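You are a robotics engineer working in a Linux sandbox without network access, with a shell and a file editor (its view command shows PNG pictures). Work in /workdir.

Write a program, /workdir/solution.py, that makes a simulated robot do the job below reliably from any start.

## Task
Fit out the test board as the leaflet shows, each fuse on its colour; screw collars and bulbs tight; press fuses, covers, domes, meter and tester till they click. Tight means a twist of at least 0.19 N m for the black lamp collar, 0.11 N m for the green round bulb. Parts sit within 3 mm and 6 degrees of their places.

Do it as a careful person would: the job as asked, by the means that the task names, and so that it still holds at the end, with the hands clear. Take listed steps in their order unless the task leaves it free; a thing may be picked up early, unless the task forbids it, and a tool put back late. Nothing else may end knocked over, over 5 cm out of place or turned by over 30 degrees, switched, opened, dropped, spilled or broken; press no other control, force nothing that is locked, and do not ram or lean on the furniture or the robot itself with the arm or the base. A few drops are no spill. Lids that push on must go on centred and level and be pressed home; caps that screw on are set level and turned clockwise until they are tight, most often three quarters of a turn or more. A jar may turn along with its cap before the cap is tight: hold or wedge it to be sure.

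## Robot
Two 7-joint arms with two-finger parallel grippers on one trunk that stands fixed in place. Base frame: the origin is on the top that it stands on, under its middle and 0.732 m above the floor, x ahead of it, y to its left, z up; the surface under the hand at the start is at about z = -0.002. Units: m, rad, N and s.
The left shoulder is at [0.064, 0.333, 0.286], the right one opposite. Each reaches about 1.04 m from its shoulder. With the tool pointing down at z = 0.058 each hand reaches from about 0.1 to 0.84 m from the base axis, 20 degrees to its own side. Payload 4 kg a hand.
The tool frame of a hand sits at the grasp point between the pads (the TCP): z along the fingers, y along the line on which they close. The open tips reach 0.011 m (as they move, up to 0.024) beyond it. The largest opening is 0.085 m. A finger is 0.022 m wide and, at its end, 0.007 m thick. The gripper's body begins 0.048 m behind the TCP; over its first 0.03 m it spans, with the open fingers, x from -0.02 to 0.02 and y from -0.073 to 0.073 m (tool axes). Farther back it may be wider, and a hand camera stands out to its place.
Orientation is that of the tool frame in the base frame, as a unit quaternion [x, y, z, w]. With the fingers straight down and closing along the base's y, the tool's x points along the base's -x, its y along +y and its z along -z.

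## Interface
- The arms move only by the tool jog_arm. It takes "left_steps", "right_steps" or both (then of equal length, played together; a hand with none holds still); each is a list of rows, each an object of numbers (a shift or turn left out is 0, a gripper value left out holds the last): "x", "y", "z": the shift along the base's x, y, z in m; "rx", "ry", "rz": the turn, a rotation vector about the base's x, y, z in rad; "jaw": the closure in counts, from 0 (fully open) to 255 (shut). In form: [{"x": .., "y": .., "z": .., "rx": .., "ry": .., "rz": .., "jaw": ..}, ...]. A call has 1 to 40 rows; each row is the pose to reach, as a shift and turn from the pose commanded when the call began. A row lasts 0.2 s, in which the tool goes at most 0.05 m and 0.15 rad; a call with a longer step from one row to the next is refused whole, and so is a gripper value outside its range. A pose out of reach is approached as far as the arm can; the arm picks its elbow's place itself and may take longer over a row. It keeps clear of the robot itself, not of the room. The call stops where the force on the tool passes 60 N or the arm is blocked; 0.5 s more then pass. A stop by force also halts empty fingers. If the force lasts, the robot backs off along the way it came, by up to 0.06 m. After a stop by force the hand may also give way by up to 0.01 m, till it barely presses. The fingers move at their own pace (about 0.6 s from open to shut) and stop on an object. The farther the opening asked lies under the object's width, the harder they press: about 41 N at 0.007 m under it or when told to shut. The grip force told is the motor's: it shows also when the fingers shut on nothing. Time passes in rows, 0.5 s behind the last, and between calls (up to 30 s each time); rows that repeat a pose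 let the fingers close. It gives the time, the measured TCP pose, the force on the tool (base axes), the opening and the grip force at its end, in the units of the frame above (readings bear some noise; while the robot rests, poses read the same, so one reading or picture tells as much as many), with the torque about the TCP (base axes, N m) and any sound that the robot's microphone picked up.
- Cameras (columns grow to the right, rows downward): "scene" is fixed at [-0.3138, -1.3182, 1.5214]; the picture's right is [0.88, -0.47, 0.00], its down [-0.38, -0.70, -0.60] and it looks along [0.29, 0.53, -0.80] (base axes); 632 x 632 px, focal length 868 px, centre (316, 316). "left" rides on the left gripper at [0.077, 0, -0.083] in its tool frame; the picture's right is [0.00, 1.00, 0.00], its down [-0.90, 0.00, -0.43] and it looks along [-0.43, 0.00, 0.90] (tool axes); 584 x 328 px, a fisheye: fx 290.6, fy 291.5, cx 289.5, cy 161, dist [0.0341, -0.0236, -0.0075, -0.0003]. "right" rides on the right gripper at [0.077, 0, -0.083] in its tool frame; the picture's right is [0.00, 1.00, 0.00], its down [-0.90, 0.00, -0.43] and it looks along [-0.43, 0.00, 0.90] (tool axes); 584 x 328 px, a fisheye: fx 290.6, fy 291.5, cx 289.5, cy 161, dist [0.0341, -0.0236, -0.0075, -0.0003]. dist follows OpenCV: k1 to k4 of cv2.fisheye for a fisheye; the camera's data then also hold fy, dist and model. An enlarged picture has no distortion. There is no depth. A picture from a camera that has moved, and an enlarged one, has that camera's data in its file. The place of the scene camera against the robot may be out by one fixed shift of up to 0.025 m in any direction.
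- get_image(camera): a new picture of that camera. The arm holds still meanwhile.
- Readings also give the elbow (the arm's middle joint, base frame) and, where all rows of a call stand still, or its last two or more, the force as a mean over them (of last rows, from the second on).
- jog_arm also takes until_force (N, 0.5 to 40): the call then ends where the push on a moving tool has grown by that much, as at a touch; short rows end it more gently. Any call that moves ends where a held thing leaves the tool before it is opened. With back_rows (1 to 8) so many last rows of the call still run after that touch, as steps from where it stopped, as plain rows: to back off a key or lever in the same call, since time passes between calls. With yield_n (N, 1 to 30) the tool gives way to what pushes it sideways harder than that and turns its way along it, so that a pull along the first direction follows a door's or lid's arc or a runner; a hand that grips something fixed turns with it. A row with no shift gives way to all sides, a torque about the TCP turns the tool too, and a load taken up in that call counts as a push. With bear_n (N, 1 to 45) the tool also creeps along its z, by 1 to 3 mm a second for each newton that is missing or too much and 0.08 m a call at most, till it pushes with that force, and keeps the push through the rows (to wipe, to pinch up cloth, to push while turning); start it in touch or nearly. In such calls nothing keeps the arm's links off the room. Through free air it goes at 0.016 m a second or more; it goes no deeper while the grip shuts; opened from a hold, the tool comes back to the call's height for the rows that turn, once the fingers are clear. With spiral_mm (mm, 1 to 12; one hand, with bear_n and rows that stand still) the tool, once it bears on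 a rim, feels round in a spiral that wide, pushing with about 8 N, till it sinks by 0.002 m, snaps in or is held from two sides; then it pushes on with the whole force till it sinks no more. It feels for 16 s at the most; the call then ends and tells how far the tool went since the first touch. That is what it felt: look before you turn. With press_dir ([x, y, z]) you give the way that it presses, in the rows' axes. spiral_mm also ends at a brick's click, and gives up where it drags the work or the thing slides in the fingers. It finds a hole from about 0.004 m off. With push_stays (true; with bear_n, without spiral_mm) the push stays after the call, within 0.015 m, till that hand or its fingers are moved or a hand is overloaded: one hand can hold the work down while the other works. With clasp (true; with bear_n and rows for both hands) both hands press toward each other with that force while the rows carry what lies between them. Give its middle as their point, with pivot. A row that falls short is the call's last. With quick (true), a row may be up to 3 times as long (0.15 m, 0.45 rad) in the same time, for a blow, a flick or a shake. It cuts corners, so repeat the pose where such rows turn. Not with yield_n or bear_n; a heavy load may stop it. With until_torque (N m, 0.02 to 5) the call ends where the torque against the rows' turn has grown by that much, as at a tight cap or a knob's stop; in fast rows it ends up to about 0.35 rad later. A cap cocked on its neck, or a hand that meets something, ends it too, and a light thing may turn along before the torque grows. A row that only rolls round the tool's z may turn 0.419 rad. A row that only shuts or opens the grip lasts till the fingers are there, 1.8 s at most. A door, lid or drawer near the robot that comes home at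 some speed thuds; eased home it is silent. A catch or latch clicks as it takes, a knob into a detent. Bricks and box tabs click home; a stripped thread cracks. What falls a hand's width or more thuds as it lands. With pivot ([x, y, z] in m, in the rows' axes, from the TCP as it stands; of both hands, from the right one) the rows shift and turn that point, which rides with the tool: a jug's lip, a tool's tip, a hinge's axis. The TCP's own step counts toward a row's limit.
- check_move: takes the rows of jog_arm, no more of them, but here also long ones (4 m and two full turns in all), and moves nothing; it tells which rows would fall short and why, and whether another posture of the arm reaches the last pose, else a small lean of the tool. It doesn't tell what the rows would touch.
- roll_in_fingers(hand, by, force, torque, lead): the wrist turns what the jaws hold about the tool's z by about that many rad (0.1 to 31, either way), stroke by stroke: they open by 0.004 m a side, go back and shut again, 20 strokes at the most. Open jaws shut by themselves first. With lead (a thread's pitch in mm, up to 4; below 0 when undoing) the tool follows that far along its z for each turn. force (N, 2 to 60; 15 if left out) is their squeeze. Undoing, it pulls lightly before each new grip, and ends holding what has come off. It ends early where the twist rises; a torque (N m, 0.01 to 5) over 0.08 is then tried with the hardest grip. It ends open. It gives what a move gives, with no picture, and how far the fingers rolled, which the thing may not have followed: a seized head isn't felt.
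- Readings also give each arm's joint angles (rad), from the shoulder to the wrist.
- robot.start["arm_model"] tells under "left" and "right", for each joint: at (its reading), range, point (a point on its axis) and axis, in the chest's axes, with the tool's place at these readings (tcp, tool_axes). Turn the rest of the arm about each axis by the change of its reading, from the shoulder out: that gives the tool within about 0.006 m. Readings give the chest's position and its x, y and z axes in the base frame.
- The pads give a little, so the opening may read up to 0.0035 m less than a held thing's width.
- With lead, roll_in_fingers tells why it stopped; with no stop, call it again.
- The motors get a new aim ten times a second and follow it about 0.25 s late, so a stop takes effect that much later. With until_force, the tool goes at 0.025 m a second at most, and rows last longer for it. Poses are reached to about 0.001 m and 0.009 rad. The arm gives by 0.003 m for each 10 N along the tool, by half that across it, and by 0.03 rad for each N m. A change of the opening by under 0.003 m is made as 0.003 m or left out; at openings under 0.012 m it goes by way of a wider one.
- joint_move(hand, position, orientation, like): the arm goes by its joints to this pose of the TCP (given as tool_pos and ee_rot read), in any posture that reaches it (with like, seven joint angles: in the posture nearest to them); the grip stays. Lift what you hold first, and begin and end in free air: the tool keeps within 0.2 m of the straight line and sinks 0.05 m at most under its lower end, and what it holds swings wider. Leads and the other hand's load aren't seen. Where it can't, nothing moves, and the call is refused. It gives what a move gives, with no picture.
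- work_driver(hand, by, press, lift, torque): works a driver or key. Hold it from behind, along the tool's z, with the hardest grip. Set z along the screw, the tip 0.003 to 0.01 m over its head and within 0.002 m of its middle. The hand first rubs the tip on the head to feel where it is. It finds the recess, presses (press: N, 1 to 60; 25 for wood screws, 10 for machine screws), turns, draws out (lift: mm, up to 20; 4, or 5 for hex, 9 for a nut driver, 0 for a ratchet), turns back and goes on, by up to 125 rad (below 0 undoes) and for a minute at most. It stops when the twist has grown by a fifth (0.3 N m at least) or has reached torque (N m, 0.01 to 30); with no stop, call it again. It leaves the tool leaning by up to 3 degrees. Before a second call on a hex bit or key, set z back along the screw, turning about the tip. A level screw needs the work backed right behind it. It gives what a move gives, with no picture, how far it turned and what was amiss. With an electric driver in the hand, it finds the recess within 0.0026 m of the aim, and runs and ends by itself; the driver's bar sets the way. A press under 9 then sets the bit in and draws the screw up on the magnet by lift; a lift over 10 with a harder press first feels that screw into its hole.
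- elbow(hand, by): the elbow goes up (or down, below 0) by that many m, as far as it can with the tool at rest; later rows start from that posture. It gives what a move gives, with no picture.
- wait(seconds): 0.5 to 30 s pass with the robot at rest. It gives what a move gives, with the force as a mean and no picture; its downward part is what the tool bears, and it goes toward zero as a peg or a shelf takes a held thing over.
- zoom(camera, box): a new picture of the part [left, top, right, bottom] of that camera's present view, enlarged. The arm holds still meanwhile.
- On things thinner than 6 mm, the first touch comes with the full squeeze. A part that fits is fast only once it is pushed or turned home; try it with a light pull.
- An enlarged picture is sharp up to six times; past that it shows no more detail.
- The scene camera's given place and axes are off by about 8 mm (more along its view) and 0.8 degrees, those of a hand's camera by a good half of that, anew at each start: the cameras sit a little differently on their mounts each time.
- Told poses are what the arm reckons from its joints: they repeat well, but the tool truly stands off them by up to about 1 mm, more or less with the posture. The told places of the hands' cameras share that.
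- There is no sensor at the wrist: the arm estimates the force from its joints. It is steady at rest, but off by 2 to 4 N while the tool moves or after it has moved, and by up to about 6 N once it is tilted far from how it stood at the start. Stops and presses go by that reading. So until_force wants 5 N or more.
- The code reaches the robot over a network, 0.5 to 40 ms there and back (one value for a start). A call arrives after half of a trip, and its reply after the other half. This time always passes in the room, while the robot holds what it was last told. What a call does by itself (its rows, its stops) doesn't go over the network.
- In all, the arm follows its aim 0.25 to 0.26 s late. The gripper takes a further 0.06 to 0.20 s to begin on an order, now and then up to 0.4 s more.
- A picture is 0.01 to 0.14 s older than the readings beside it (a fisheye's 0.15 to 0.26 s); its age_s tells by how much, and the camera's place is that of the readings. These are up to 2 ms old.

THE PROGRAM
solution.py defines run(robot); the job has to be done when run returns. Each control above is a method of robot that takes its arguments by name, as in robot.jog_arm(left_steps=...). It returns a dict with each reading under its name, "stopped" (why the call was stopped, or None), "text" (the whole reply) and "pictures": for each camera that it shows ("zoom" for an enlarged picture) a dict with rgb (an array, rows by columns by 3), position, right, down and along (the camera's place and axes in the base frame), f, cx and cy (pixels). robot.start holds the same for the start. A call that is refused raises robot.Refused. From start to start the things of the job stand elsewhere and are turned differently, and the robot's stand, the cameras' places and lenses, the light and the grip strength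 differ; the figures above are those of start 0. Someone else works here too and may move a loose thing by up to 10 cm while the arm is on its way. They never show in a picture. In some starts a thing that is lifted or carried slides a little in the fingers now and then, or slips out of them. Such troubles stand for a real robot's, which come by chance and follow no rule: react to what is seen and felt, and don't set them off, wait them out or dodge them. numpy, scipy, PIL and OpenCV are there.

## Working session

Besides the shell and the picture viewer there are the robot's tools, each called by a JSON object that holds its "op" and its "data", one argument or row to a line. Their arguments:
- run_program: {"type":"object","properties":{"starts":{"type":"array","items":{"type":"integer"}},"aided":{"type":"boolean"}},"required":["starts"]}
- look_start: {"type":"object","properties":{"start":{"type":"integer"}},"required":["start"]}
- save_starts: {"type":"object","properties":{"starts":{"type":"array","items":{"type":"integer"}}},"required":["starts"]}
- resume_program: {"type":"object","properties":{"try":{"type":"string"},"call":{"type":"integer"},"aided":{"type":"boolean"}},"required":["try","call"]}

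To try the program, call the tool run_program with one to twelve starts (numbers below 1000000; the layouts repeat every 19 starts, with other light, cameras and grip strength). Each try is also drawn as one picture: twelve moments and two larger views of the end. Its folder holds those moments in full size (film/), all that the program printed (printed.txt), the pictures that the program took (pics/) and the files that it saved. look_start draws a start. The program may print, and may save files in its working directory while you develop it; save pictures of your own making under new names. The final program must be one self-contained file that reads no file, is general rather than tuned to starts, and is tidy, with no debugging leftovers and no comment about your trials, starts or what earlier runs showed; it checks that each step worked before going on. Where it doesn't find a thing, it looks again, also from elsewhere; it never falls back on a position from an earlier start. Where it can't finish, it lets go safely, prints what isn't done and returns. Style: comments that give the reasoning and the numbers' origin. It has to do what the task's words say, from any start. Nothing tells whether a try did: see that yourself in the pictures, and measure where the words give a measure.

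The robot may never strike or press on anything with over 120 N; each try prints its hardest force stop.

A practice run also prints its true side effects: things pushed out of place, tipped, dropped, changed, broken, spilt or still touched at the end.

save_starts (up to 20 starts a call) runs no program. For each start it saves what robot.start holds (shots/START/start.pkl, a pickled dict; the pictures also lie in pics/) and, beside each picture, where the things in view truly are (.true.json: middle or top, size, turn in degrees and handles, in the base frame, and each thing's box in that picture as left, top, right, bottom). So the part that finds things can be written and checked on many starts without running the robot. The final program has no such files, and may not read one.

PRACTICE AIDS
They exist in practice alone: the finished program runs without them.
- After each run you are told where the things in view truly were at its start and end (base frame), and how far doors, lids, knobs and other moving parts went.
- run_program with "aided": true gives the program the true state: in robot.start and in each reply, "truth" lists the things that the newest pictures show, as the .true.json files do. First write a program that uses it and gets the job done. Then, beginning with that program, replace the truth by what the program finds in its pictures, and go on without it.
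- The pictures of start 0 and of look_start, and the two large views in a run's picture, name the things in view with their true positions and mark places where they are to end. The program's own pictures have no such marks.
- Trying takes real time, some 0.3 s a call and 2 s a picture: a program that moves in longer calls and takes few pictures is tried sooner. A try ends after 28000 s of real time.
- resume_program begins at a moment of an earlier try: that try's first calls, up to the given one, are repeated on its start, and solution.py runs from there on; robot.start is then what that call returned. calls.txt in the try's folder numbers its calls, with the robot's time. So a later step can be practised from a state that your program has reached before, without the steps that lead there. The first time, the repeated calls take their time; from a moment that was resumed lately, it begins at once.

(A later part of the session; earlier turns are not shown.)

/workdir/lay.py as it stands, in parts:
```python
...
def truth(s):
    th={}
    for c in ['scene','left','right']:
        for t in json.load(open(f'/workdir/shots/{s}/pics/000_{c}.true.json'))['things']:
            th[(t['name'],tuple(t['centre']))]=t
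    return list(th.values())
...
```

```bash
cd /workdir && cat src/30_body.py src/40_arm.py src/45_kinds.py
```

```text
# ----------------------------------------------------------------------------
# The robot's body: its arms' kinematics and the room that it takes up
# ----------------------------------------------------------------------------

# From robot.start["arm_model"] turned back to zero: ball shoulder, hinged elbow, ball wrist.
SHOULDER = {"left": np.array([0.06, 0.33, 0.286]), "right": np.array([0.06, -0.33, 0.286])}
UPPER_ARM, FOREARM, WRIST_TO_TCP = 0.4208, 0.3144, 0.3095
JOINT_SIGN = {"left": np.array([-1, 1, 1, 1, 1, 1, 1]), "right": np.array([1, 1, -1, 1, -1, 1, -1])}
JOINT_LIMIT = np.array([3.054, 2.199, 3.054, 2.530, 3.054, 2.042, 3.054])
WRIST_RANGE = (0.252, 0.726)  # the elbow's range gives 0.243 to 0.735; the rest is left for corrections

# The hand camera's data and the largest opening, from the robot's description.
CAMERA = frame((0.077, 0, -0.083), np.array([(0, 1, 0), (-0.9024, 0, -0.4308), (-0.4308, 0, 0.9024)]).T)
CAMERA_LEAN = np.arcsin(0.4308)
FULLY_OPEN = 0.085


def pointing(yaw, lean=0.0):
    """A tool orientation: fingers down, then leant about their closing line (camera side up), then turned."""
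    return turn(z=yaw) @ turn(y=np.pi + lean)


def zyz_angles(axes):
    """Both sets of z-y-z angles for a stack of rotation matrices."""
    a = np.arctan2(axes[:, 1, 2], axes[:, 0, 2])
    b = np.arccos(np.clip(axes[:, 2, 2], -1, 1))
    c = np.arctan2(axes[:, 2, 1], -axes[:, 2, 0])
    return np.c_[a, b, c], wrap(np.c_[a + np.pi, -b, c + np.pi])


def posture(hand, pose, near=None):
    """Joint angles for a tool pose and how awkward they are; (None, inf) if it is out of reach.

    A high elbow is preferred, as it stays clear of everything, and so are joints far from their ends.
    """
    wrist = pose[:3, 3] - WRIST_TO_TCP * pose[:3, 2] - SHOULDER[hand]
    length = np.linalg.norm(wrist)
    if not WRIST_RANGE[0] < length < WRIST_RANGE[1]:
        return None, np.inf
    line = wrist / length
    above = unit(UP - line * line[2])
    along = (UPPER_ARM ** 2 - FOREARM ** 2 + length ** 2) / (2 * length)
    swivel = np.arange(-60, 61, 6)[:, None] * DEG
    elbow = along * line + np.sqrt(UPPER_ARM ** 2 - along ** 2) * (
        np.cos(swivel) * above + np.sin(swivel) * np.cross(line, above))
    upper, fore = elbow / UPPER_ARM, (wrist - elbow) / FOREARM
    hinge = unit(np.cross(upper, fore))
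    shoulders = zyz_angles(np.stack([np.cross(hinge, upper), hinge, upper], 2))
    wrists = zyz_angles(np.stack([np.cross(hinge, fore), hinge, fore], 1) @ (pose[:3, :3] * (-1, -1, 1)))
    bend = np.arccos(np.sum(upper * fore, 1))
    joints = np.vstack([np.c_[s, bend, w] for s in shoulders for w in wrists]) * JOINT_SIGN[hand]
    room = np.delete(JOINT_LIMIT - np.abs(joints), 3, 1)
    cost = np.tile(np.abs(swivel[:, 0]), 4) + 3 * np.maximum(0.6 - room, 0).sum(1) + 0.2 * np.abs(joints[:, 2])
    cost[room.min(1) < 0.1] = np.inf
    best = np.argmin(cost if near is None else cost + 0.15 * np.abs(joints - near).sum(1))
    return (joints[best], cost[best]) if np.isfinite(cost[best]) else (None, np.inf)


def arm_frames(hand, joints):
    """Poses of the elbow, the wrist and the tool."""
    q = joints * JOINT_SIGN[hand]
    elbow = frame(SHOULDER[hand]) @ turn(z=q[0]) @ turn(y=q[1]) @ shift(z=UPPER_ARM)
    wrist = elbow @ turn(z=q[2]) @ turn(y=q[3]) @ shift(z=FOREARM)
    return elbow, wrist, wrist @ turn(z=q[4]) @ turn(y=q[5]) @ shift(z=WRIST_TO_TCP) @ turn(z=q[6] + np.pi)


def tip_reach(opening):
    """How far the finger tips stand beyond the TCP: they swing on 57 mm links from 10.5 mm when open."""
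    return (np.sqrt(57.15 ** 2 - (opening / MM / 2 - 5) ** 2) - 32.5) * MM


def hand_solids(opening):
    """The hand's outline in the tool frame (mm), measured in side views of it."""
    y, tip = opening / MM / 2, tip_reach(opening) / MM
    solids = [block((-20, 20), (-44, 44), (-100, -48)),                         # palm
              lathe([(38, -98), (38, -262), (50, -290), (50, -350)], sides=16),  # body and wrist
              block((-53, -30), (-22, 22), (-121, -82)),                        # box on its back
              np.vstack([block((70, 94), (-13, 13), (-114, -80)), block((94, 105), (-13, 13), (-114, -100))]),
              block((36, 75), (-6, 6), (-127, -102)),                           # the camera and its stalk
              np.vstack([block((30, 83), (-48, 48), (-163, -140)), lathe([(38, -195)], sides=8)])]  # wrist housing
    pad = [(x, y + t, tip - z) for t in (0, 6.6) for w, z in ((11, 37.5), (11, 3), (8, 0)) for x in (-w, w)]
    back = [(x, y + t, tip - z) for x in (-8, 8) for t, z in ((6, 1), (9, 1), (14, 9), (14, 38), (6, 38))]
    links = [(x, a, z) for x in (-19.5, 19.5) for a, z in (
        (y + 1, tip - 38), (y + 15, tip - 38), (y + 33, tip - 45), (y + 33, tip - 55), (72, -80), (68, -95), (9, -80))]
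    return solids + [np.array(part) * (1, side, 1) for part in (pad, back, links) for side in (-1, 1)]


@functools.cache
def hand_shape(opening_mm):
    return Shape([(s, "any") for s in hand_solids(opening_mm * MM)], 7)


@functools.cache
def hand_points(opening_mm):
    """Points all over the fingers, which pass things by a millimetre or two, and sparser ones over the rest."""
    solids = [(s, "any") for s in hand_solids(opening_mm * MM)]
    fingers, rest = Shape(solids[6:10], 4), Shape(solids[:6] + solids[10:], 9)
    return (np.vstack([fingers.outline, fingers.edge, fingers.spot]),
            np.vstack([rest.outline, rest.edge[rest.sharp], rest.spot]))


def stand_shape():
    """What stands on the bench for good: the arms' feet and the camera mast between them (base frame)."""
    solids = [lathe([(52, -10), (52, 60), (40, 105)], sides=16), block((-112, 82), (-32, 32), (100, 128)),
              np.vstack([lathe([(19, 120)], sides=8), lathe([(19, 760)], -157, sides=8)]),
              block((-190, -70), (-60, 60), (720, 900))]
    for x, y, _ in np.array(list(SHOULDER.values())) / MM:
        solids += [block(span(x, 108), span(y, 108), (-10, 8)), lathe([(48, 0), (48, 170)], x, y, 16),
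                   lathe([(48, 170), (64, 230), (64, 340)], x, y, 16)]
    return Shape([(s, "any") for s in solids], 10)



# ----------------------------------------------------------------------------
# One arm with its fingers and camera
# ----------------------------------------------------------------------------

class Setback(Exception):
    """A step did not go as planned; the message says how."""


LINKS = [Shape([(lathe([(55, -50), (55, length / MM + 50)], sides=12), "any")], 15) for length in (UPPER_ARM, FOREARM)]


class Arm:
    def __init__(self, robot, hand):
        self.robot, self.hand = robot, hand
        self.lens = robot.start["pictures"][hand]
        self.mount_error = np.eye(4)  # the camera's true pose in its told frame
        self.note(robot.start)

    def note(self, reply):
        def reading(name):
            return np.array(reply[f"{self.hand}_{name}"], float)

        self.pose = frame(reading("tool_pos"), Rotation.from_quat(reading("ee_rot")).as_matrix())
        self.joints, self.force = reading("joint angles"), reading("ft_force")
        self.opening = float(reading("grip_width"))
        return reply

    def bodies(self):
        """The hand, the upper arm and the forearm as they stand."""
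        elbow, wrist, _ = arm_frames(self.hand, self.joints)
        return [Body(hand_shape(round(self.opening / MM)), self.pose),
                Body(LINKS[0], elbow @ shift(z=-UPPER_ARM)), Body(LINKS[1], wrist @ shift(z=-FOREARM))]

    def jog(self, poses, opening=None, **options):
        rows = []
        for pose in poses:
            spin = Rotation.from_matrix(pose[:3, :3] @ self.pose[:3, :3].T).as_rotvec()
            step = np.r_[pose[:3, 3] - self.pose[:3, 3], spin].round(5)
            rows.append(dict(zip(("x", "y", "z", "rx", "ry", "rz"), step.tolist())))
            if opening is not None:
                rows[-1]["jaw"] = round(255 * float(np.clip(1 - opening / FULLY_OPEN, 0, 1)))
        return self.note(self.robot.jog_arm(**{f"{self.hand}_steps": rows}, **options))

    def line(self, goal, speed=0.12, **options):
        """Go straight to a pose. The last row is repeated, as the arm lags and a picture is older still."""
        step = step_between(self.pose, goal)
        rows = int(max(np.linalg.norm(step[:3]) / (0.2 * speed), np.linalg.norm(step[3:]) / 0.12)) + 1
        parts = np.linspace(0, 1, min(rows, 38) + 1)[1:]
        return self.jog([nudged(self.pose, step * part) for part in (*parts, 1, 1)], **options)

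    def fingers(self, opening):
        return self.jog([self.pose] * 2, opening)

    def swing(self, joints, pose=None):
        """Go by the joints to a posture."""
        pose = arm_frames(self.hand, joints)[2] if pose is None else pose
        return self.note(self.robot.joint_move(
            hand=self.hand, position=pose[:3, 3].tolist(), like=joints.tolist(),
            orientation=Rotation.from_matrix(pose[:3, :3]).as_quat().tolist()))

    def picture(self, target, radius):
        """An enlarged picture of what lies within about this radius of a point."""
        x, y, depth = carry(inverse(self.pose @ CAMERA @ self.mount_error), target)
        slopes = np.array([(x - radius, y), (x + radius, y)]) / max(depth, 0.05)
        size = np.linalg.norm(slopes, axis=1, keepdims=True)
        ends = self.lens["f"] * np.arctan(size) * slopes / size + (self.lens["cx"], self.lens["cy"])  # a fisheye
        rows, columns = self.lens["rgb"].shape[:2]
        left, row = np.clip(ends[0, 0], 0, columns - 40), np.clip(ends[:, 1].mean(), 6, rows - 6)
        # The picture is the square round the box, so a flat box sets its middle and width.
        box = [left, row - 5, np.clip(ends[1, 0], left + 40, columns), row + 5]
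        return self.robot.zoom(camera=self.hand, box=[int(side) for side in box])["pictures"]["zoom"]


# ----------------------------------------------------------------------------
# The kinds of part, and how each can be held
# ----------------------------------------------------------------------------

ROUND = 24  # a round part is tried at every 15 degrees
PINCH_DEPTH = 8.0  # mm from the finger tips to the middle of the pinch
Hold = namedtuple("Hold", "pose width lean cost")  # the tool's pose in the part's frame


class Kind:
    """A sort of part.

    turns: in how many turns about its z it is the same. grips, best first: the closing line's turn from the
    part's y (degrees), the part's width there and the pinch's height (mm).
    """

    def __init__(self, name, solids, colour, turns, grips):
        self.name, self.shape, self.colour, self.turns = name, Shape(solids, 1.2), colour, turns
        self.holds = []
        for rank, (closing, width, height) in enumerate(grips):
            for side, lean in itertools.product((0, 180) if turns == 1 else (0,), np.arange(-63, 64, 9) * DEG):
                # A leaning finger dips its corner, 6 mm off its middle line; the pinch moves up by as much.
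                dip = 6 * abs(np.sin(lean)) - (PINCH_DEPTH - 5) * (1 - np.cos(lean))
                pose = (shift(z=(height + dip) * MM) @ pointing((closing + side) * DEG, lean)
                        @ shift(z=PINCH_DEPTH * MM - tip_reach(width * MM)))
                self.holds.append(Hold(pose, width * MM, lean, 0.5 * rank))
        self.holds.sort(key=lambda hold: hold.cost + abs(hold.lean))

    def alike(self, pose):
        """All poses in which the part would look and fit the same."""
        return [pose @ turn(z=2 * np.pi * k / self.turns) for k in range(self.turns)]


# Each pinch is as low as the bench and the part's place on the board leave room for the tips.
FUSES = {colour: Kind(f"{colour} fuse", fuse_solids(colour), colour, 2, [(0, 21.2, 11)])
         for colour in ("blue", "yellow", "red")}
COVER = Kind("fuse cover", cover_solids(), "white", 2, [(0, 36, 18), (0, 36, 28), (90, 76, 20)])
SWITCH = Kind("switch", switch_solids(), "white", ROUND, [(0, 42, 15)])
DOME = Kind("switch dome", dome_solids(), "brown", ROUND, [(0, 57, 10.5)])
METER = Kind("meter", meter_solids(), "black", 1, [(0, 50, 29), (90, 50, 29)])
TESTER = Kind("tester", tester_solids(), "orange", 1, [(0, 45, 33), (90, 46, 33)])
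HOLDER = Kind("lamp holder", holder_solids(), "white", ROUND, [(0, 34.5, 18)])
COLLAR = Kind("lamp collar", collar_solids(), "black", ROUND, [(0, 44, 25)])
BULB = Kind("bulb", bulb_solids(), "green", ROUND, [(0, 45, GLOBE_Z - 2)])
```

```bash
cd /workdir && cat src/50_world.py src/60_moves.py exp/manip1.py
```

```text
# ----------------------------------------------------------------------------
# What is where, and how a hand can get at it
# ----------------------------------------------------------------------------

BOARD, RACK, LEAFLET = Shape(board_solids(), 2), Shape(rack_solids(), 2), Shape(leaflet_solids(), 6)
PADS = Shape(pad_solids(), 1)
HOVER = 0.07  # a lift that takes the tips, or a held part, over everything that lies on the bench
Reach = namedtuple("Reach", "cost arm hold part_pose joints")  # the joints are those at the hover height


class Part(Body):
    def __init__(self, kind, pose):
        super().__init__(kind.shape, pose)
        self.kind, self.fitted = kind, False
        self.arm = self.in_hand = None  # who holds it, and its pose in that tool's frame


class World:
    def __init__(self, robot):
        self.arms = [Arm(robot, hand) for hand in HANDS]
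        self.board = None
        self.bench = 0.0  # its height is within a centimetre of this till the board is found
        self.fixtures, self.parts = [Body(stand_shape(), np.eye(4))], []

    def other(self, arm):
        return self.arms[1 - self.arms.index(arm)]

    def load(self, arm):
        return next((part for part in self.parts if part.arm is arm), None)

    def view(self, arm, target, radius):
        if load := self.load(arm):
            load.pose = arm.pose @ load.in_hand
        blockers = arm.bodies() + self.other(arm).bodies() + self.fixtures + self.parts
        return View(arm.picture(target, radius), arm.mount_error, blockers)

    def room(self, points, limit, but=None, more=()):
        """How near the points come to anything that stands on the bench, up to limit."""
        low, high = points.min(0) - limit, points.max(0) + limit
        for body in [*self.fixtures, *self.parts, *more]:
            size = np.linalg.norm(body.shape.high - body.shape.low) / 2
            if body is not but and np.all(body.middle + size > low) and np.all(body.middle - size < high):
                limit = min(limit, body.distance(points, max(limit, 0)))
        return limit

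    def cramp(self, tool, width, part):
        """A cost for how closely things stand round a hand that is open over a part; inf if it has no room."""
        fingers, rest = (carry(tool, points) for points in hand_points(round(open_for(width) / MM)))
        if fingers[:, 2].min() < self.bench + 1.5 * MM or rest[:, 2].min() < self.bench + 8 * MM:
            return np.inf
        cost = 0.0
        for points, least, ample in ((fingers, 1 * MM, 6 * MM), (rest, 6 * MM, 30 * MM)):
            room = self.room(points, ample, part)
            if room < least:
                return np.inf
            cost += 1.5 * (1 - room / ample)
        return cost

    def reach(self, arm, hold, part, poses, most=np.inf):
        """The easiest way for an arm to have this hold on a part in any of the poses; None if it costs too much."""
        options, best = [], None
        for pose in poses:
            tool = pose @ hold.pose
            slant = 3 * angle_between(tool[:3, 2], -UP) + 6 * abs(tool[2, 1])
            if slant < most:
                joints, cost = posture(arm.hand, raised(tool, HOVER))
                if joints is not None:
                    options.append(Reach(cost + slant + 0.1 * abs(joints[6]), arm, hold, pose, joints))
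        for option in sorted(options, key=lambda option: option.cost):
            if option.cost >= most:
                break
            tool = option.part_pose @ hold.pose
            joints, cost = posture(arm.hand, tool, option.joints)
            if joints is not None and np.abs(joints - option.joints)[4:].max() < 0.8:
                cost += option.cost + self.cramp(tool, hold.width, part)
                if cost < most and all(np.isfinite(self.cramp(raised(tool, HOVER * k / 3), hold.width, part))
                                       for k in (1, 2, 3)):
                    best, most = option._replace(cost=cost), cost - 0.2
        return best

    def way_room(self, arm, start, end):
        """The least room, up to 25 mm, that hand, forearm and load have between two postures."""
        load, others, room = self.load(arm), self.other(arm).bodies(), 25 * MM
        riding = np.vstack(hand_points(round(arm.opening / MM)))[::3]
        if load:
            riding = np.vstack([riding, carry(load.in_hand, load.shape.spot[::10])])
        steps = np.linspace(start, end, int(np.abs(end - start).max() / 0.05) + 2)
        for joints in np.vstack([steps[k::4] for k in range(4)]):  # a blocked way shows early in coarse steps
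            elbow, wrist, tool = arm_frames(arm.hand, joints)
            points = np.vstack([carry(tool, riding), carry(wrist @ shift(z=-FOREARM), LINKS[1].spot)])
            room = min(self.room(points, room, load, others), points[:, 2].min() - self.bench)
            if room <= 0:
                break
        return room

    def routes(self, arm, goal):
        """Clear ways to a posture, each as the postures to pass: straight, then higher, then by detours."""
        start = arm.joints
        needed = max(0.7 * min(self.way_room(arm, q, q) for q in (start, goal)), 1 * MM)

        def above(joints, height):
            return posture(arm.hand, raised(arm_frames(arm.hand, joints)[2], height), joints)[0]

        vias = [[]]
        for height in (0.05, 0.12, 0.25):
            vias += [[above(q, height) for q in ends] for ends in ([start], [goal], [start, goal])]
        scatter = np.random.default_rng(0).normal(size=(120, 7)) * np.linspace(0.15, 0.7, 120)[:, None]
        for k, step in enumerate(scatter):
            via = start + (0.5, 0.15, 0.85)[k % 3] * (goal - start) + step
            vias.append([np.clip(via, 0.15 - JOINT_LIMIT, JOINT_LIMIT - 0.15)])
        for via in vias:
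            way = [start, *via, goal]
            if all(q is not None for q in via) and all(self.way_room(arm, *leg) >= needed for leg in zip(way, way[1:])):
                yield way


def open_for(width):
    """An opening with 5 mm to spare on each side of a part."""
    return min(width + 10 * MM, FULLY_OPEN)


# ----------------------------------------------------------------------------
# Getting about
# ----------------------------------------------------------------------------

def stages(hand, start, end):
    """Postures that cut a swing into legs which joint_move takes as they are, by half its limits."""
    path = np.array([arm_frames(hand, joints)[2][:3, 3] for joints in np.linspace(start, end, 9)])
    bulge = np.linalg.norm(path - np.linspace(path[0], path[-1], 9), axis=1).max()
    if bulge < 0.1 and path[:, 2].min() > path[[0, -1], 2].min() - 0.025:
        return [end]
    return stages(hand, start, (start + end) / 2) + stages(hand, (start + end) / 2, end)


def swing_to(world, arm, joints, pose):
    for refusals in range(4):
        way = next(itertools.islice(world.routes(arm, joints), refusals, None), None)
        if way is None:
            break
        try:
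            for via in sum((stages(arm.hand, *leg) for leg in zip(way, way[1:])), [])[:-1]:
                arm.swing(via)
            return arm.swing(joints, pose)
        except arm.robot.Refused:
            continue
    raise Setback("no clear way there")


def park(world, arm):
    """Put an arm high and out to its own side, where the other one never goes."""
    side = np.sign(SHOULDER[arm.hand][1])
    pose = frame(SHOULDER[arm.hand] + (0, 0.37 * side, 0.12)) @ pointing(-side * np.pi / 2)
    if apart(arm.pose, pose) > 0.02:
        swing_to(world, arm, posture(arm.hand, pose)[0], pose)


def travel(world, arm, joints, pose):
    park(world, world.other(arm))
    swing_to(world, arm, joints, pose)


def go_look(world, arm, target, distance, lean=CAMERA_LEAN, swivel=0.0):
    """Aim a hand's camera at a point from about this distance, tool lean and turn about the vertical."""
    outward = np.arctan2(*(target - SHOULDER[arm.hand])[1::-1])
    options = []
    for more_lean, more_swivel, stretch in itertools.product(
            np.arange(-30, 76, 15) * DEG, np.arange(-180, 180, 30) * DEG, (1, 1.3, 1.7)):
        pose = pointing(outward + np.pi + swivel + more_swivel, lean + more_lean)
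        pose[:3, 3] = target - carry(pose @ CAMERA, (0, 0, distance * stretch))
        joints, cost = posture(arm.hand, pose, arm.joints)
        if joints is not None:
            options.append((cost + 2 * abs(more_lean) + abs(more_swivel) + 2 * stretch, joints, pose))
    for _, joints, pose in sorted(options, key=lambda option: option[0]):
        eye, spot = carry(pose, CAMERA[:3, 3]), target[None] + 0.02 * UP
        hidden = any(body.hides(spot, eye)[0] for body in world.fixtures if body is not world.board)
        if not hidden and world.way_room(arm, joints, joints) > 20 * MM:
            return travel(world, arm, joints, pose)
    raise Setback("no place to look from")
def blobs(view,mask,z,lo,hi):
    n,_,st,c=cv2.connectedComponentsWithStats(mask.astype(np.uint8))
    P=view.on_plane(c[1:],z) if n>1 else []
    return [p for p,a in zip(P,st[1:,4]) if lo<a/(view.scale_at(p)*MM)**2<hi]
def find_board(view):
    r,g,b=np.moveaxis(view.log,2,0); best=(0,None)
    for p in blobs(view,(r-g>.55)&(g-b<.3),.02,200,1100):
        for q in blobs(view,(b-r>.3),.02,200,1100):
            for i,j in itertools.permutations(FUSE_Y,2):
                if abs(np.linalg.norm(p-q)/abs(i-j)/MM-1)<.1:
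                    d=(p-q)*np.sign(i-j); P=frame((p+q)/2)@turn(z=np.arctan2(d[1],d[0])-np.pi/2)@shift(ROW*MM,-(i+j)/2*MM,-PLINTH_TOP*MM)
                    P,s=fit(BOARD,[view],P,[.01]*3+[.015,.015,.03],.006)
                    if s>best[0]: best=(s,P)
    return best
def calibrate(world,arm):
    views,poses=[],[]
    for d,lean,sw in ((.5,CAMERA_LEAN,0),(.36,0,100*DEG),(.36,0,-100*DEG)):
        go_look(world,arm,world.board.middle,d,lean,sw)
        v=world.view(arm,world.board.middle,.68*d).without(world.board)
        P,s=search(BOARD,[v],world.board.pose,[.01]*3+[.02]*3,.008,.7); log('cal',s)
        views.append(v); poses.append(inverse(v.pose)@P)
    pad=[]
    def res(x):
        P=nudged(world.board.pose,x[6:])
        r=[step_between(P,nudged(u.told,x[:6])@c)/np.r_[.0004,.0004,.0008,.003,.003,.001] for u,c in zip(views,poses)]
        r+=[step_between(arm.pose,nudged(v.told,x[:6])@p)[:3]/.0002 for p in pad]
        return np.concatenate(r+[P[2,:2]/.001,x[:6]/np.r_[[.005]*3,[.01]*3]])
    x=least_squares(res,np.zeros(12),x_scale=.001).x
    v.pose=nudged(v.told,x[:6]); v.blockers=[]
    T,s=search(PADS,[v],arm.pose,[.003]*3+[.003]*3,.003,.75,CAMERA); pad.append(inverse(v.pose)@T)
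    x=least_squares(res,x,x_scale=.001).x; log('pads',s,x*1e3,abs(res(x)).max())
    arm.mount_error=nudged(np.eye(4),x[:6]); P=nudged(world.board.pose,x[6:]); world.board.pose=frame(P[:3,3])@turn(z=heading(P)); world.bench=P[2,3]
    log('board',P[:3,3]*1e3,heading(P)/DEG)
def plan(world,part,seat):
    best=None; most=np.inf
    for hold in part.kind.holds:
        for arm in world.arms:
            base=hold.cost+(.5 if arm.pose[2,3]>.35 else 0)
            b=world.reach(arm,hold,part,part.kind.alike(seat),most-base)
            a=b and world.reach(arm,hold,part,part.kind.alike(part.pose),most-base-b.cost)
            if a: best,most=(a,b),base+a.cost+b.cost-.2
    return best
def pick(world,part,a):
    arm,hold=a.arm,a.hold
    arm.fingers(open_for(hold.width))
    travel(world,arm,a.joints,raised(a.part_pose@hold.pose,HOVER))
    v=world.view(arm,part.middle,.08).without(part)
    anchor=inverse(a.part_pose)@frame(part.middle)
    P,s=fit(part.shape,[v],a.part_pose,[.004,.004,.0003,.003,.003,.2 if part.kind.turns<ROUND or part.pose[2,2]<.9 else 1e-4],.005,anchor)
    P,s=fit(part.shape,[v],P,[.004,.004,.0003,.003,.003,.2 if part.kind.turns<ROUND or part.pose[2,2]<.9 else 1e-4],.002,anchor)
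    log('pickfit %.2f'%s,step_between(a.part_pose@anchor,P@anchor)*1e3)
    T=P@hold.pose
    arm.line(raised(T,.03)); arm.line(T,.05); log('err',step_between(T,arm.pose)*1e3)
    arm.fingers(0); part.arm,part.in_hand=arm,inverse(arm.pose)@P
    arm.line(raised(arm.pose,HOVER))
def place(world,part,b,entry,force):
    arm,hold=b.arm,b.hold
    travel(world,arm,b.joints,raised(b.part_pose@hold.pose,HOVER))
    for h in (entry+.004,0):
        v=world.view(arm,b.part_pose[:3,3],.1)
        B,sb=fit(BOARD,[v.without(world.board)],world.board.pose,[.002,.002,.001,.002,.002,.005],.002)
        seat=B@inverse(world.board.pose)@b.part_pose
        P,s=fit(part.shape,[v.without(part)],part.pose,[.002,.0003,.002,.01,.05,.01],.003,hold.pose)
        log('board %.2f'%sb,(seat-b.part_pose)[:3,3]*1e3,'inhand %.2f'%s,step_between(part.pose@hold.pose,P@hold.pose)*1e3)
        T=seat@inverse(P)@arm.pose
        if h: arm.line(raised(T,h))
    z=lambda:log('   off',(arm.pose-T)[:3,3]*1e3)
    arm.line(raised(T,-.001),.02,until_force=8); z()
    arm.jog([arm.pose]*10,bear_n=force,press_dir=[0,0,-1]); z()
    if part.kind is COLLAR:
        arm.note(arm.robot.roll_in_fingers(hand=arm.hand,by=12,force=20,torque=.25,lead=3)); z()
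        world.view(arm,b.part_pose[:3,3],.06)
        arm.note(arm.robot.roll_in_fingers(hand=arm.hand,by=3,force=20,torque=.25,lead=3)); z()
    arm.fingers(open_for(hold.width)); z()
    part.arm=None; part.pose=b.part_pose
    arm.line(raised(arm.pose,HOVER))
    v=world.view(arm,part.middle,.08).without(part,world.board)
    P,s=fit(part.shape,[v],seat,[.001,.001,.005,.02,.02,.02],.004); log('after %.2f'%s,step_between(seat,P)*1e3)
def run(robot):
    world=World(robot); L,R=world.arms
    go_look(world,L,np.array([.35,-.05,0]),.55)
    s,P=find_board(world.view(L,np.array([.35,-.05,0]),.45)); log('board',s)
    world.board=Body(BOARD,P); world.fixtures+=[world.board,Body(LEAFLET,P@shift(.225,-.104)),Body(RACK,P@shift(.045,-.263))]
    calibrate(world,L); calibrate(world,R); B=world.board.pose
    names={'fuse cover':COVER,'tumbler':SWITCH,'dome':DOME,'meter':METER,'tester':TESTER,'holder':HOLDER,'collar':COLLAR,'blue cart':FUSES['blue'],'red cart':FUSES['red'],'yellow cart':FUSES['yellow']}
    for arm,y in ((R,-.3),(L,.35)):
        X=carry(B,(0,y,0)); go_look(world,arm,X,.55); v=world.view(arm,X,.5); robot.get_image(camera=arm.hand)
        r,g,b=np.moveaxis(v.log,2,0)
        for p in blobs(v,(g-r>.35)&(g-b>.25),world.bench+.025,900,2500):
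            c=[fit(BULB.shape,[v],Q,[.004,.004,.0003,.003,.003,.2],.006,inverse(Q)@frame(p)) for Q in [frame((*p[:2],world.bench+.0225))@turn(z=a)@turn(y=78*DEG)@shift(z=-GLOBE_Z*MM) for a in np.arange(12)*30*DEG]]
            Q,s=max(c,key=lambda c:c[1]); log('bulb',p,s); world.parts+=[Part(BULB,Q)]*all(apart(Q,o.pose)>.04 for o in world.parts)
    robot.get_image(camera='scene')
    for t in robot.truth.values():
        k=[k for n,k in names.items() if n in t['name']][0]
        Q=frame(t['centre'])@turn(z=(t['yaw']+90)*DEG)@turn(y=-t['tilt']*DEG)@frame(-(k.shape.low+k.shape.high)/2)
        Q[2,3]+=world.bench-carry(Q,k.shape.outline)[:,2].min()
        if all(apart(Q,p.pose)>.02 for p in world.parts): world.parts.append(Part(k,Q))
    log(len(world.parts),'parts')
    jobs=[(FUSES[c],-ROW,y,24,16,45) for c,y in zip(FUSES,FUSE_Y)][:2]+[(COVER,-ROW,34,24,22,45),(SWITCH,-ROW,-52,24,5,15),(DOME,-ROW,-52,24,39,45),(METER,ROW,METER_Y,16,19,45),(TESTER,ROW,SOCKET_Y,19,20,45),(HOLDER,ROW,-52,24,5,15),(COLLAR,ROW,-52,24,30,10)]
    for k,x,y,z,entry,force in jobs:
        seat=B@shift(x*MM,y*MM,z*MM); part=min([p for p in world.parts if p.kind is k],key=lambda p:apart(p.pose,shift(.4,-.2)))
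        t=_time.time(); a,b=plan(world,part,seat); log('==',k.name,a.arm.hand,a.hold.lean/DEG,'%.2f %.2f t %.1f'%(a.cost,b.cost,_time.time()-t))
        pick(world,part,a); place(world,part,b,entry*MM,force)
    _pickle.dump((B,[a.mount_error for a in world.arms]),open('state.pkl','wb'))
```

```bash
cd /workdir && cat exp/spy.py replay.py pics.py fake.py data.py dev.py sub.py build.py lay.py
```

```text
import pickle as _pickle, time as _time, traceback as _tb
_LOG=open('log.txt','w',buffering=1)
np.set_printoptions(precision=2,suppress=True,linewidth=200)
def log(*a): print(*a,file=_LOG)
class Spy:
    def __init__(s,r):
        s.r,s.start,s.Refused=r,r.start,r.Refused; s.f=open('calls.pkl','wb'); s.n=0; s.truth={}
        if 'left' not in s.start['pictures']: s.start=dict(s.start,pictures={h:dict(rgb=np.zeros((328,584,3),np.uint8),f=290.6,cx=289.5,cy=161) for h in HANDS})
        s.keep('start',{},s.start)
    def keep(s,name,kw,rep):
        if isinstance(rep,dict):
            for t in rep.get('truth',[]) or []: s.truth[(t['name'],tuple(np.round(t['centre'][:2],2)))]=t
            rep=dict(rep); rep['pictures']={c:dict(p,rgb=cv2.imencode('.png',p['rgb'],[cv2.IMWRITE_PNG_COMPRESSION,1])[1]) for c,p in (rep.get('pictures') or {}).items()}
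        _pickle.dump((name,kw,rep),s.f); s.f.flush()
    def __getattr__(s,name):
        def call(**kw):
            try: rep=getattr(s.r,name)(**kw)
            except s.Refused as e:
                log('  #',name,'REFUSED',str(e)[:300]); s.keep(name,kw,str(e)); raise
            s.n+=1; s.keep(name,kw,rep)
            h=kw.get('hand') or kw.get('camera') or ('left' if 'left_steps' in kw else 'right')
            o={k:v for k,v in kw.items() if k not in('left_steps','right_steps','hand','camera','position','orientation','like','box')}
            if name=='zoom': log('  #%d zoom'%s.n,h[0]); return rep
            if name=='jog_arm': r=kw[h+'_steps']; o['rows']=len(r); o['dz']=round(r[-1]['z']*1e3,1)
            extra=[l for l in rep['text'].split('\n') if l.strip() and not l.startswith(('left_','right_','chest','t:','truth','left joints','right joints','stops so far'))]; extra=[l.split('; the commanded')[0].replace('the force on the tool changed by as much as was asked','touch') for l in extra]; o.pop('press_dir',0)
            if h+'_tool_pos' in rep: log('  #%d %.1f'%(s.n,rep['t']),name,h[0],o,np.array(rep[h+'_tool_pos'])*1e3,'F',rep[h+'_ft_force'],'Tz',rep[h+'_ft_torque'][2],'w %.1f'%(rep[h+'_grip_width']*1e3),rep[h+'_grip_force'],' | '.join(extra)[:500])
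            else: log('  #%d'%s.n,name,h[0],' | '.join(extra)[:500])
            return rep
        return call
_run=run
def run(robot):
    t=_time.process_time()
    try: _run(Spy(robot))
    except Exception: log(_tb.format_exc()); print('CRASH')
    log('cpu',_time.process_time()-t)
from data import *
def calls(run):
    f=open(f'/workdir/runs/{run}/calls.pkl','rb'); out=[]
    try:
        while 1: out.append(pickle.load(f))
    except EOFError: return out
def unpack(rep):
    return dict(rep,pictures={c:dict(p,rgb=cv2.imdecode(p['rgb'],1)) for c,p in rep['pictures'].items()})
class End(BaseException): pass
class Replay:
    class Refused(Exception): pass
    def __init__(s,run): s.C=calls(run); s.start=unpack(s.C[0][2]); s.i=0; s.n=0
    def __getattr__(s,name):
        def call(**kw):
            s.i+=1
            if s.i>=len(s.C) or s.C[s.i][0]!=name: raise End(s.n,name)
            rep=s.C[s.i][2]
            if isinstance(rep,str): raise s.Refused(rep)
            s.n+=1; return unpack(rep)
        return call
"""pics.py RUN ncols 'call numbers' [scale] -> view/a.png"""
from replay import *
C=[c for c in calls(sys.argv[1]) if not isinstance(c[2],str)]; ims=[]
for i in eval(sys.argv[3]):
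    im=unpack(C[i][2])['pictures']['zoom']['rgb'].copy(); cv2.putText(im,str(i),(3,18),0,.7,(255,0,255),2); ims.append(im)
show(ims,int(sys.argv[2]),k=float(sys.argv[4]) if len(sys.argv)>4 else 1)
"""A crude offline stand-in for the robot (kinematics + flat-shaded pictures), to shake out logic errors."""
from data import *
RGB=dict(wood=(150,115,80),white=(205,205,195),black=(30,30,30),steel=(130,130,130),blue=(45,80,160),yellow=(190,160,40),red=(170,45,45),brass=(130,110,60),brown=(62,45,40),orange=(200,105,40),green=(45,140,70),any=(90,80,60))
_F={}
def faces(shape):
    if id(shape) not in _F:
        out=[]
        for k,c in enumerate(shape.corners):
            h=ConvexHull(c); d=np.abs(shape.spot@shape.hulls[k][:,:3].T+shape.hulls[k][:,3]); on=(shape.spot@shape.hulls[k][:,:3].T+shape.hulls[k][:,3]).max(1); L=list(shape.colours[np.abs(on)<1e-5])
            out.append((c[h.simplices],h.equations[:,:3],np.array(RGB[max(set(L),key=L.count) if L else 'any'])*(.5 if np.ptp(c[:,2])<.0008 and 'white' not in L and 'red' not in L else 1)))
        _F[id(shape)]=(shape,out)
    return _F[id(shape)][1]
def render(cam,f,c,bodies):
    im=np.empty((1168,1168,3),np.uint8); im[:]=(150,142,112); eye=cam[:3,3]
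    for b in bodies:
        F=faces(b.shape)
        for tri,n,col in sorted(F,key=lambda s:carry(b.pose,s[0].reshape(-1,3))[:,2].max()):
            T=carry(b.pose,tri); N=n@b.pose[:3,:3].T; L=(T-eye)@cam[:3,:3]
            P=(f*L[...,:2]/np.maximum(L[...,2:],.005)+c)*2-.5
            ok=(np.sum(N*(eye-T[:,0]),1)>0)&(L[...,2].min(1)>.03)&(P.max(1).min(1)>0)&(P.min(1).max(1)<1168)
            for p,m in zip(P[ok],N[ok]): cv2.fillConvexPoly(im,np.clip(p*16,-1e7,1e7).astype(np.int32),(col*(.72+.28*m[2]+.08*m[0])).tolist(),shift=4)
    return cv2.resize(im,(584,584),interpolation=cv2.INTER_AREA)
class Fake:
    class Refused(Exception): pass
    def __init__(s,B,parts):
        s.B=B; s.parts=parts; s.t=0; s.fix=[Body(BOARD,B)]+[Body(Shape([(block(span(-ROW,28),span(y,20),(23,24.1)),c)]),B) for c,y in zip(FUSES,FUSE_Y)]+[Body(RACK,B@shift(.045,-.263)),Body(LEAFLET,B@shift(.232,-.104))]
        s.T={'left':frame((.376,0,.35))@pointing(0),'right':frame((.06,-.675,.357))@pointing(0)}; s.q={h:posture(h,s.T[h])[0] for h in HANDS}; s.w={h:.085 for h in HANDS}; s.held={}
        s.start=s.reply(); s.start['pictures']={h:dict(rgb=np.zeros((328,584,3),np.uint8),f=290.6,cx=289.5,cy=161) for h in HANDS}
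    def reply(s,text='',stopped=None):
        r=dict(t=s.t,text=text,stopped=stopped,pictures={})
        for h in HANDS:
            r.update({h+'_tool_pos':s.T[h][:3,3].round(4).tolist(),h+'_ee_rot':Rotation.from_matrix(s.T[h][:3,:3]).as_quat().round(4).tolist(),h+'_joint angles':s.q[h].round(3).tolist(),h+'_ft_force':[0,0,0],h+'_ft_torque':[0,0,0],h+'_grip_width':s.w[h],h+'_grip_force':0})
        return r
    def put(s,h,T,q=None):
        q=posture(h,T,s.q[h])[0] if q is None else q
        if q is None: return
        s.T[h],s.q[h]=T,q
        if h in s.held: s.held[h][0].pose=T@s.held[h][1]
    def joint_move(s,hand,position,orientation,like):
        s.t+=1+2*np.abs(s.q[hand]-like).max(); s.put(hand,frame(position,Rotation.from_quat(orientation).as_matrix()),np.array(like)); return s.reply()
    def jaw(s,h,w):
        if w<s.w[h] and h not in s.held:
            for p in s.parts:
                X=carry(inverse(s.T[h])@p.pose,p.shape.spot); X=X[(abs(X[:,0])<.011)&(abs(X[:,1])<s.w[h]/2)&(X[:,2]<.021)&(X[:,2]>-.015)]
                if len(X) and np.ptp(X[:,1])>w: s.held[h]=(p,inverse(s.T[h])@p.pose); s.w[h]=np.ptp(X[:,1])-.001; return
        if h in s.held and w>s.w[h]+.001: del s.held[h]
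        if h not in s.held: s.w[h]=w
    def jog_arm(s,left_steps=None,right_steps=None,**o):
        h='left' if left_steps else 'right'; R=left_steps or right_steps; r=R[-1]; assert len(R)<=40
        A=np.diff([[0]*6]+[[r.get(k,0) for k in('x','y','z','rx','ry','rz')] for r in R],axis=0)
        assert np.linalg.norm(A[:,:3],axis=1).max()<=.05 and np.linalg.norm(A[:,3:],axis=1).max()<=.15
        T=turn(r['rx'],r['ry'],r['rz'])@s.T[h]; T[:3,3]=s.T[h][:3,3]+[r['x'],r['y'],r['z']]; s.put(h,T); s.t+=.5+.2*len(R)
        if 'jaw' in r: s.jaw(h,.085*(1-r['jaw']/255))
        return s.reply('click' if o.get('bear_n',0)>20 else '')
    def roll_in_fingers(s,hand,**o): s.jaw(hand,s.w[hand]+.008); return s.reply('tight')
    def get_image(s,camera): return dict(text='',pictures={})
    def zoom(s,camera,box):
        u=(np.array([(box[i],box[j]) for i in(0,2) for j in(1,3)])-(289.5,161))/290.6; th=np.linalg.norm(u,axis=1,keepdims=True)+1e-9; u*=np.tan(th)/th
        f=584/np.ptp(u,axis=0).max(); c=292-f*(u.max(0)+u.min(0))/2; cam=s.T[camera]@CAMERA
        bodies=s.fix+sorted(s.parts,key=lambda p:carry(p.pose,p.shape.outline)[:,2].min()+1e-3*p.shape.high[0]/.01)+[STAND,Body(hand_shape(round(s.w[camera]/MM)),s.T[camera])]+([Body(PADS,s.T[camera])] if s.w[camera]>.084 else [])
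        return dict(text='',pictures=dict(zoom=dict(rgb=render(cam,f,c,bodies),position=cam[:3,3],right=cam[:3,0],down=cam[:3,1],along=cam[:3,2],f=f,cx=c[0],cy=c[1])))
"""offline data: calibrated survey views with true parts"""
from dev import *
from lay import truth
import re
NAMES={'fuse cover':COVER,'tumbler':SWITCH,'dome':DOME,'meter':METER,'tester':TESTER,'holder':HOLDER,'collar':COLLAR,'blue cart':FUSES['blue'],'red cart':FUSES['red'],'yellow cart':FUSES['yellow']}
def true_part(t,bench):
    k=[k for n,k in NAMES.items() if n in t['name']][0]
    Q=frame(t['centre'])@turn(z=(t['yaw']+90)*DEG)@turn(y=-t['tilt']*DEG)@frame(-(k.shape.low+k.shape.high)/2)
    Q[2,3]+=bench-carry(Q,k.shape.outline)[:,2].min(); return Part(k,Q)
def links(h,q):
    e,w,t=arm_frames(h,np.array(q)); return [Body(LINKS[0],e@shift(z=-UPPER_ARM)),Body(LINKS[1],w@shift(z=-FOREARM))]
STAND=Body(stand_shape(),np.eye(4))
def mkview(p,m=np.eye(4)):
    o='left' if p['hand']=='right' else 'right'
    v=View(p,m,[Body(hand_shape(85),toolpose(p)),STAND,Body(hand_shape(85),arm_frames(o,np.array(p['qs'][o]))[2])]+links('left',p['qs']['left'])+links('right',p['qs']['right'])); v.p=p; return v
STARTS=[96,97,99,100,101,102,104,105,106]
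def load(s):
    cal=pickle.load(open('/workdir/exp/cal7.pkl','rb'))[s]
    return cal['board'],[mkview(p,cal[p['hand']]) for p in pickle.load(open(f'/workdir/runs/007_start{s}/shots.pkl','rb'))],[true_part(t,cal['board'][2,3]) for t in truth(s%19)]
if __name__=='__main__':
  out={}
  for s in STARTS:
    d=f'runs/007_start{s}'; S=pickle.load(open(d+'/shots.pkl','rb'))
    l=open(d+'/log.txt').readline(); n=[float(x) for x in re.findall(r'-?\d+\.?\d*',l)][2:]
    P0=shift(*n[:3])@turn(z=n[3]*DEG); out[s]={}
    for h in HANDS:
        V=[mkview(p) for p in S if p['hand']==h and p['tag']=='board']
        F=[search(BOARD,[v],P0,[.01]*3+[.02]*3,.008,.7) for v in V]; C=[inverse(v.told)@f[0] for v,f in zip(V,F)]; pad=[]; v=V[-1]; T=toolpose(v.p)
        def res(x):
            P=nudged(P0,x[6:12])
            r=[step_between(P,nudged(u.told,x[:6])@c)/np.r_[.0004,.0004,.0008,.003,.003,.001] for u,c in zip(V,C)]
            r+=[step_between(T,nudged(v.told,x[:6])@p)[:3]/.0002 for p in pad]
            return np.concatenate(r+[P[2,:2]/.001,x[:6]/np.r_[[.005]*3,[.01]*3]])
        x0=least_squares(res,np.zeros(12),x_scale=.001).x
        v.pose=nudged(v.told,x0[:6]); v.blockers=[]; Tp,sp=search(PADS,[v],T,[.003]*6,.003,.75,CAMERA); pad.append(inverse(v.pose)@Tp)
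        x=least_squares(res,x0,x_scale=.001).x; P=nudged(P0,x[6:])
        print(s,h[0],[round(f[1],2) for f in F],'pad %.2f'%sp,'mount',x[:6]*1e3,'d',(x0-x)[:3]*1e3,'board',P[:3,3]*1e3,'%.2f'%(heading(P)/DEG),'res %.1f'%abs(res(x)).max())
        out[s][h]=nudged(np.eye(4),x[:6]); out[s]['board']=frame(P[:3,3])@turn(z=heading(P))
  pickle.dump(out,open('exp/cal7.pkl','wb'))
import pickle,os,sys,time
os.system('python3 /workdir/build.py')
from lib import *
np.set_printoptions(precision=2,suppress=True,linewidth=220)
def draw(view,items,k=1,im=None,col=(255,0,255)):
    im=cv2.resize(view.rgb,None,fx=k,fy=k,interpolation=cv2.INTER_CUBIC) if im is None else im
    for shape,pose in items:
        i,p,n=view.edge_samples(shape,pose)
        for u in np.rint((p+.5)*k-.5).astype(int):
            if 0<=u[1]<im.shape[0] and 0<=u[0]<im.shape[1]: im[u[1],u[0]]=col
    return im
def show(ims,n,name='/workdir/view/a.png',k=1):
    ims=list(ims); ims+=[ims[0]*0]*(-len(ims)%n)
    im=np.vstack([np.hstack(ims[i:i+n]) for i in range(0,len(ims),n)])
    if k!=1: im=cv2.resize(im,None,fx=k,fy=k,interpolation=cv2.INTER_AREA)
    cv2.imwrite(name,im[...,::-1])
def toolpose(p): return frame(p['tp'],Rotation.from_quat(p['tq']).as_matrix())
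def fitgeo(shape,obs,reach=1.0,ids=None):
    """per solid: how its six limits (x0 x1 y0 y1 z0 z1) should move. obs: (view,pose)"""
    D={}
    for v,pose in obs:
        i,pix,nrm=v.edge_samples(shape,pose,most=99999)
        if len(i)<3: continue
        X=shape.edge[i]; sc=v.scale_at(carry(pose,X.mean(0)))
        J=np.array([np.sum((v.project(carry(pose,X+1e-5*a))-pix)*nrm,1) for a in np.eye(3)]).T/(1e-5*sc)
        pl,st=v.edge_peaks(pix,nrm,1.5*reach*MM*sc); pl=pl/sc/MM
        for s in np.unique(shape.solid[i]):
            m=shape.solid[i]==s; c=shape.corners[s]; u=(X[m]-c.min(0))/np.ptp(c,axis=0)
            D.setdefault(s,[]).append((np.stack([J[m]*(1-u),J[m]*u],2).reshape(-1,6),pl[m],st[m]))
    for s in sorted(D):
        if ids is not None and s not in ids: continue
        A,pl,st=[np.vstack(x) for x in zip(*D[s])]; d=np.zeros(6)
        for b in np.geomspace(reach,.15,40):
            pull=st*np.exp(-.5*((pl-(A@d)[:,None])/b)**2); t=pull.sum(1)+1e-9; w=t/(t+.3)
            d=np.linalg.solve((A.T*w)@A+.05*np.eye(6),(A.T*w)@((pull*pl).sum(1)/t))
        c=shape.corners[s]/MM; L=np.c_[c.min(0),c.max(0)]+d.reshape(3,2)
        print('%2d mid %7.2f %7.2f size %7.2f %7.2f z %6.2f %6.2f'%(s,*L.mean(1)[:2],*np.diff(L)[:2,0],*L[2]),'d',d,'n',len(A),'sup %.2f'%np.mean(t>.3))
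def sub(f,a,b):
    f='/workdir/'+f; s=open(f).read(); assert s.count(a)==1,(f,a,s.count(a)); open(f,'w').write(s.replace(a,b))
def between(f,a,b,new):
    f='/workdir/'+f; s=open(f).read(); i=s.index(a); j=s.index(b,i+1) if b else len(s); open(f,'w').write(s[:i]+new+s[j:])
import glob,sys
src=''.join(open(f).read() for f in sorted(glob.glob('/workdir/src/*.py')))
open('/workdir/lib.py','w').write(src)
if len(sys.argv)>1:
    extra=''.join(open(f).read() for f in sys.argv[1:] if f!='final')
    open('/workdir/solution.py','w').write(src.rstrip('\n')+'\n'+extra)
import json,pickle,numpy as np,cv2
def truth(s):
    th={}
    for c in ['scene','left','right']:
        for t in json.load(open(f'/workdir/shots/{s}/pics/000_{c}.true.json'))['things']:
            th[(t['name'],tuple(t['centre']))]=t
    return list(th.values())
if __name__=='__main__':
  for s in list(range(19)):
    T=truth(s); P=np.array([t['centre'][:2] for t in T])
    dr=np.hypot(*(P-[.06,-.33]).T); dl=np.hypot(*(P-[.06,.33]).T); dm=np.minimum(dr,dl); dp=np.hypot(*(P-[0,0]).T)
    D=np.hypot(*(P[:,None]-P[None]).transpose(2,0,1))+np.eye(len(P))
    sh=lambda t:t['name'].split()[-1]
    print(s,'z',T[0]['foot_top_z'][0],'near',[(sh(T[i]),round(float(dm[i]),3)) for i in np.where(dm<.17)[0]],'far',[(sh(T[i]),round(float(dm[i]),3)) for i in np.where(dm>.62)[0]],'pole',[(sh(T[i]),P[i].tolist()) for i in np.where(dp<.15)[0]],'minD %.3f'%D.min(),'x %.2f %.2f y %.2f %.2f'%(P[:,0].min(),P[:,0].max(),P[:,1].min(),P[:,1].max()),[(sh(t),t['tilt']) for t in T if t['tilt'] not in (0,9)])
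```

View /workdir/start0/pics/000_scene.png

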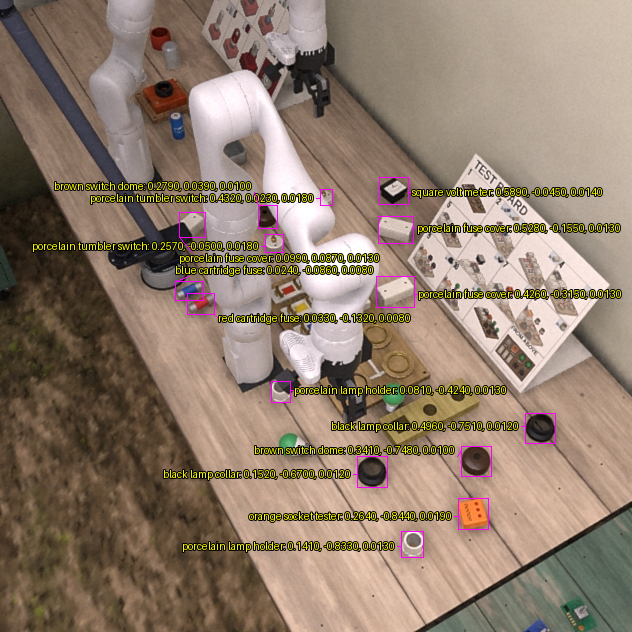

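```bash
cd /workdir && ls view runs runs/011_start4 | head -100; python3 -c "
from lay import *
for t in truth(4): print(t)
" | cut -c1-400
```

```text
runs:
002_start8
004_start4
005_start2
006_start4
007_start100
007_start101
007_start102
007_start103
007_start104
007_start105
007_start106
007_start95
007_start96
007_start97
007_start98
007_start99
008_start4
009_start4
010_start4
011_start4
012_start4
013_start4
014_start4
015_start4
016_start4

runs/011_start4:
calls.pkl
calls.txt
film
film.png
log.txt
pics
printed.txt
solution.py
state.pkl

view:
a.png
b.png
sc0.png
sc1.png
sc2.png
{'name': 'porcelain tumbler switch', 'centre': [0.544, 0.317, 0.014], 'size': [0.042, 0.042, 0.04], 'yaw': -158.0, 'tilt': 0, 'foot_top_z': [-0.006, 0.034], 'box': [560, 127, 580, 152]}
{'name': 'porcelain lamp holder', 'centre': [0.542, -0.497, 0.009], 'size': [0.04, 0.04, 0.03], 'yaw': 91.0, 'tilt': 0, 'foot_top_z': [-0.006, 0.024], 'box': [85, 117, 117, 149]}
{'name': 'porcelain tumbler switch', 'centre': [0.471, 0.079, 0.014], 'size': [0.042, 0.042, 0.04], 'yaw': -83.0, 'tilt': 0, 'foot_top_z': [-0.006, 0.034], 'box': [480, 70, 510, 105]}
{'name': 'porcelain lamp holder', 'centre': [0.44, -0.49, 0.009], 'size': [0.04, 0.04, 0.03], 'yaw': -54.0, 'tilt': 0, 'foot_top_z': [-0.006, 0.024], 'box': [74, 47, 111, 81]}
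{'name': 'red cartridge fuse', 'centre': [0.39, 0.36, 0.005], 'size': [0.021, 0.058, 0.021], 'yaw': 146.0, 'tilt': 0, 'foot_top_z': [-0.006, 0.016], 'box': [583, 49, 601, 84]}
{'name': 'yellow cartridge fuse', 'centre': [0.465, 0.148, 0.005], 'size': [0.021, 0.058, 0.021], 'yaw': 107.0, 'tilt': 0, 'foot_top_z': [-0.006, 0.016], 'box': [516, 67, 537, 111]}
{'name': 'blue cartridge fuse', 'centre': [0.208, 0.212, 0.005], 'size': [0.021, 0.058, 0.021], 'yaw': -14.0, 'tilt': 0, 'foot_top_z': [-0.006, 0.016], 'box': [530, -71, 571, -26]}
{'name': 'porcelain fuse cover', 'centre': [0.235, 0.107, 0.01], 'size': [0.036, 0.076, 0.031], 'yaw': -136.0, 'tilt': 0, 'foot_top_z': [-0.006, 0.025], 'box': [468, -104, 558, -11]}
{'name': 'porcelain fuse cover', 'centre': [0.307, 0.198, 0.01], 'size': [0.036, 0.076, 0.031], 'yaw': 73.0, 'tilt': 0, 'foot_top_z': [-0.006, 0.025], 'box': [517, -44, 585, 43]}
{'name': 'porcelain fuse cover', 'centre': [0.015, 0.153, 0.01], 'size': [0.036, 0.076, 0.031], 'yaw': 132.0, 'tilt': 0, 'foot_top_z': [-0.006, 0.025]}
{'name': 'brown switch dome', 'centre': [0.455, 0.236, 0.007], 'size': [0.057, 0.057, 0.025], 'yaw': -97.0, 'tilt': 0, 'foot_top_z': [-0.006, 0.019], 'box': [541, 68, 572, 110]}
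{'name': 'brown switch dome', 'centre': [0.43, -0.633, 0.007], 'size': [0.057, 0.057, 0.025], 'yaw': -149.0, 'tilt': 0, 'foot_top_z': [-0.006, 0.019], 'box': [15, 48, 50, 93]}
{'name': 'square volt meter', 'centre': [0.537, -0.286, 0.01], 'size': [0.05, 0.05, 0.032], 'yaw': 147.0, 'tilt': 0, 'foot_top_z': [-0.006, 0.026], 'box': [210, 101, 264, 156]}
{'name': 'orange socket tester', 'centre': [0.16, -0.405, 0.016], 'size': [0.046, 0.046, 0.046], 'yaw': -61.0, 'tilt': 9, 'foot_top_z': [-0.01, 0.042], 'box': [101, -151, 177, -102]}
{'name': 'black lamp collar', 'centre': [0.485, -0.182, 0.009], 'size': [0.057, 0.057, 0.029], 'yaw': -39.0, 'tilt': 0, 'foot_top_z': [-0.006, 0.023], 'box': [297, 62, 344, 109]}
{'name': 'black lamp collar', 'centre': [0.528, -0.644, 0.009], 'size': [0.057, 0.057, 0.029], 'yaw': -61.0, 'tilt': 0, 'foot_top_z': [-0.006, 0.023], 'box': [23, 109, 54, 146]}
```

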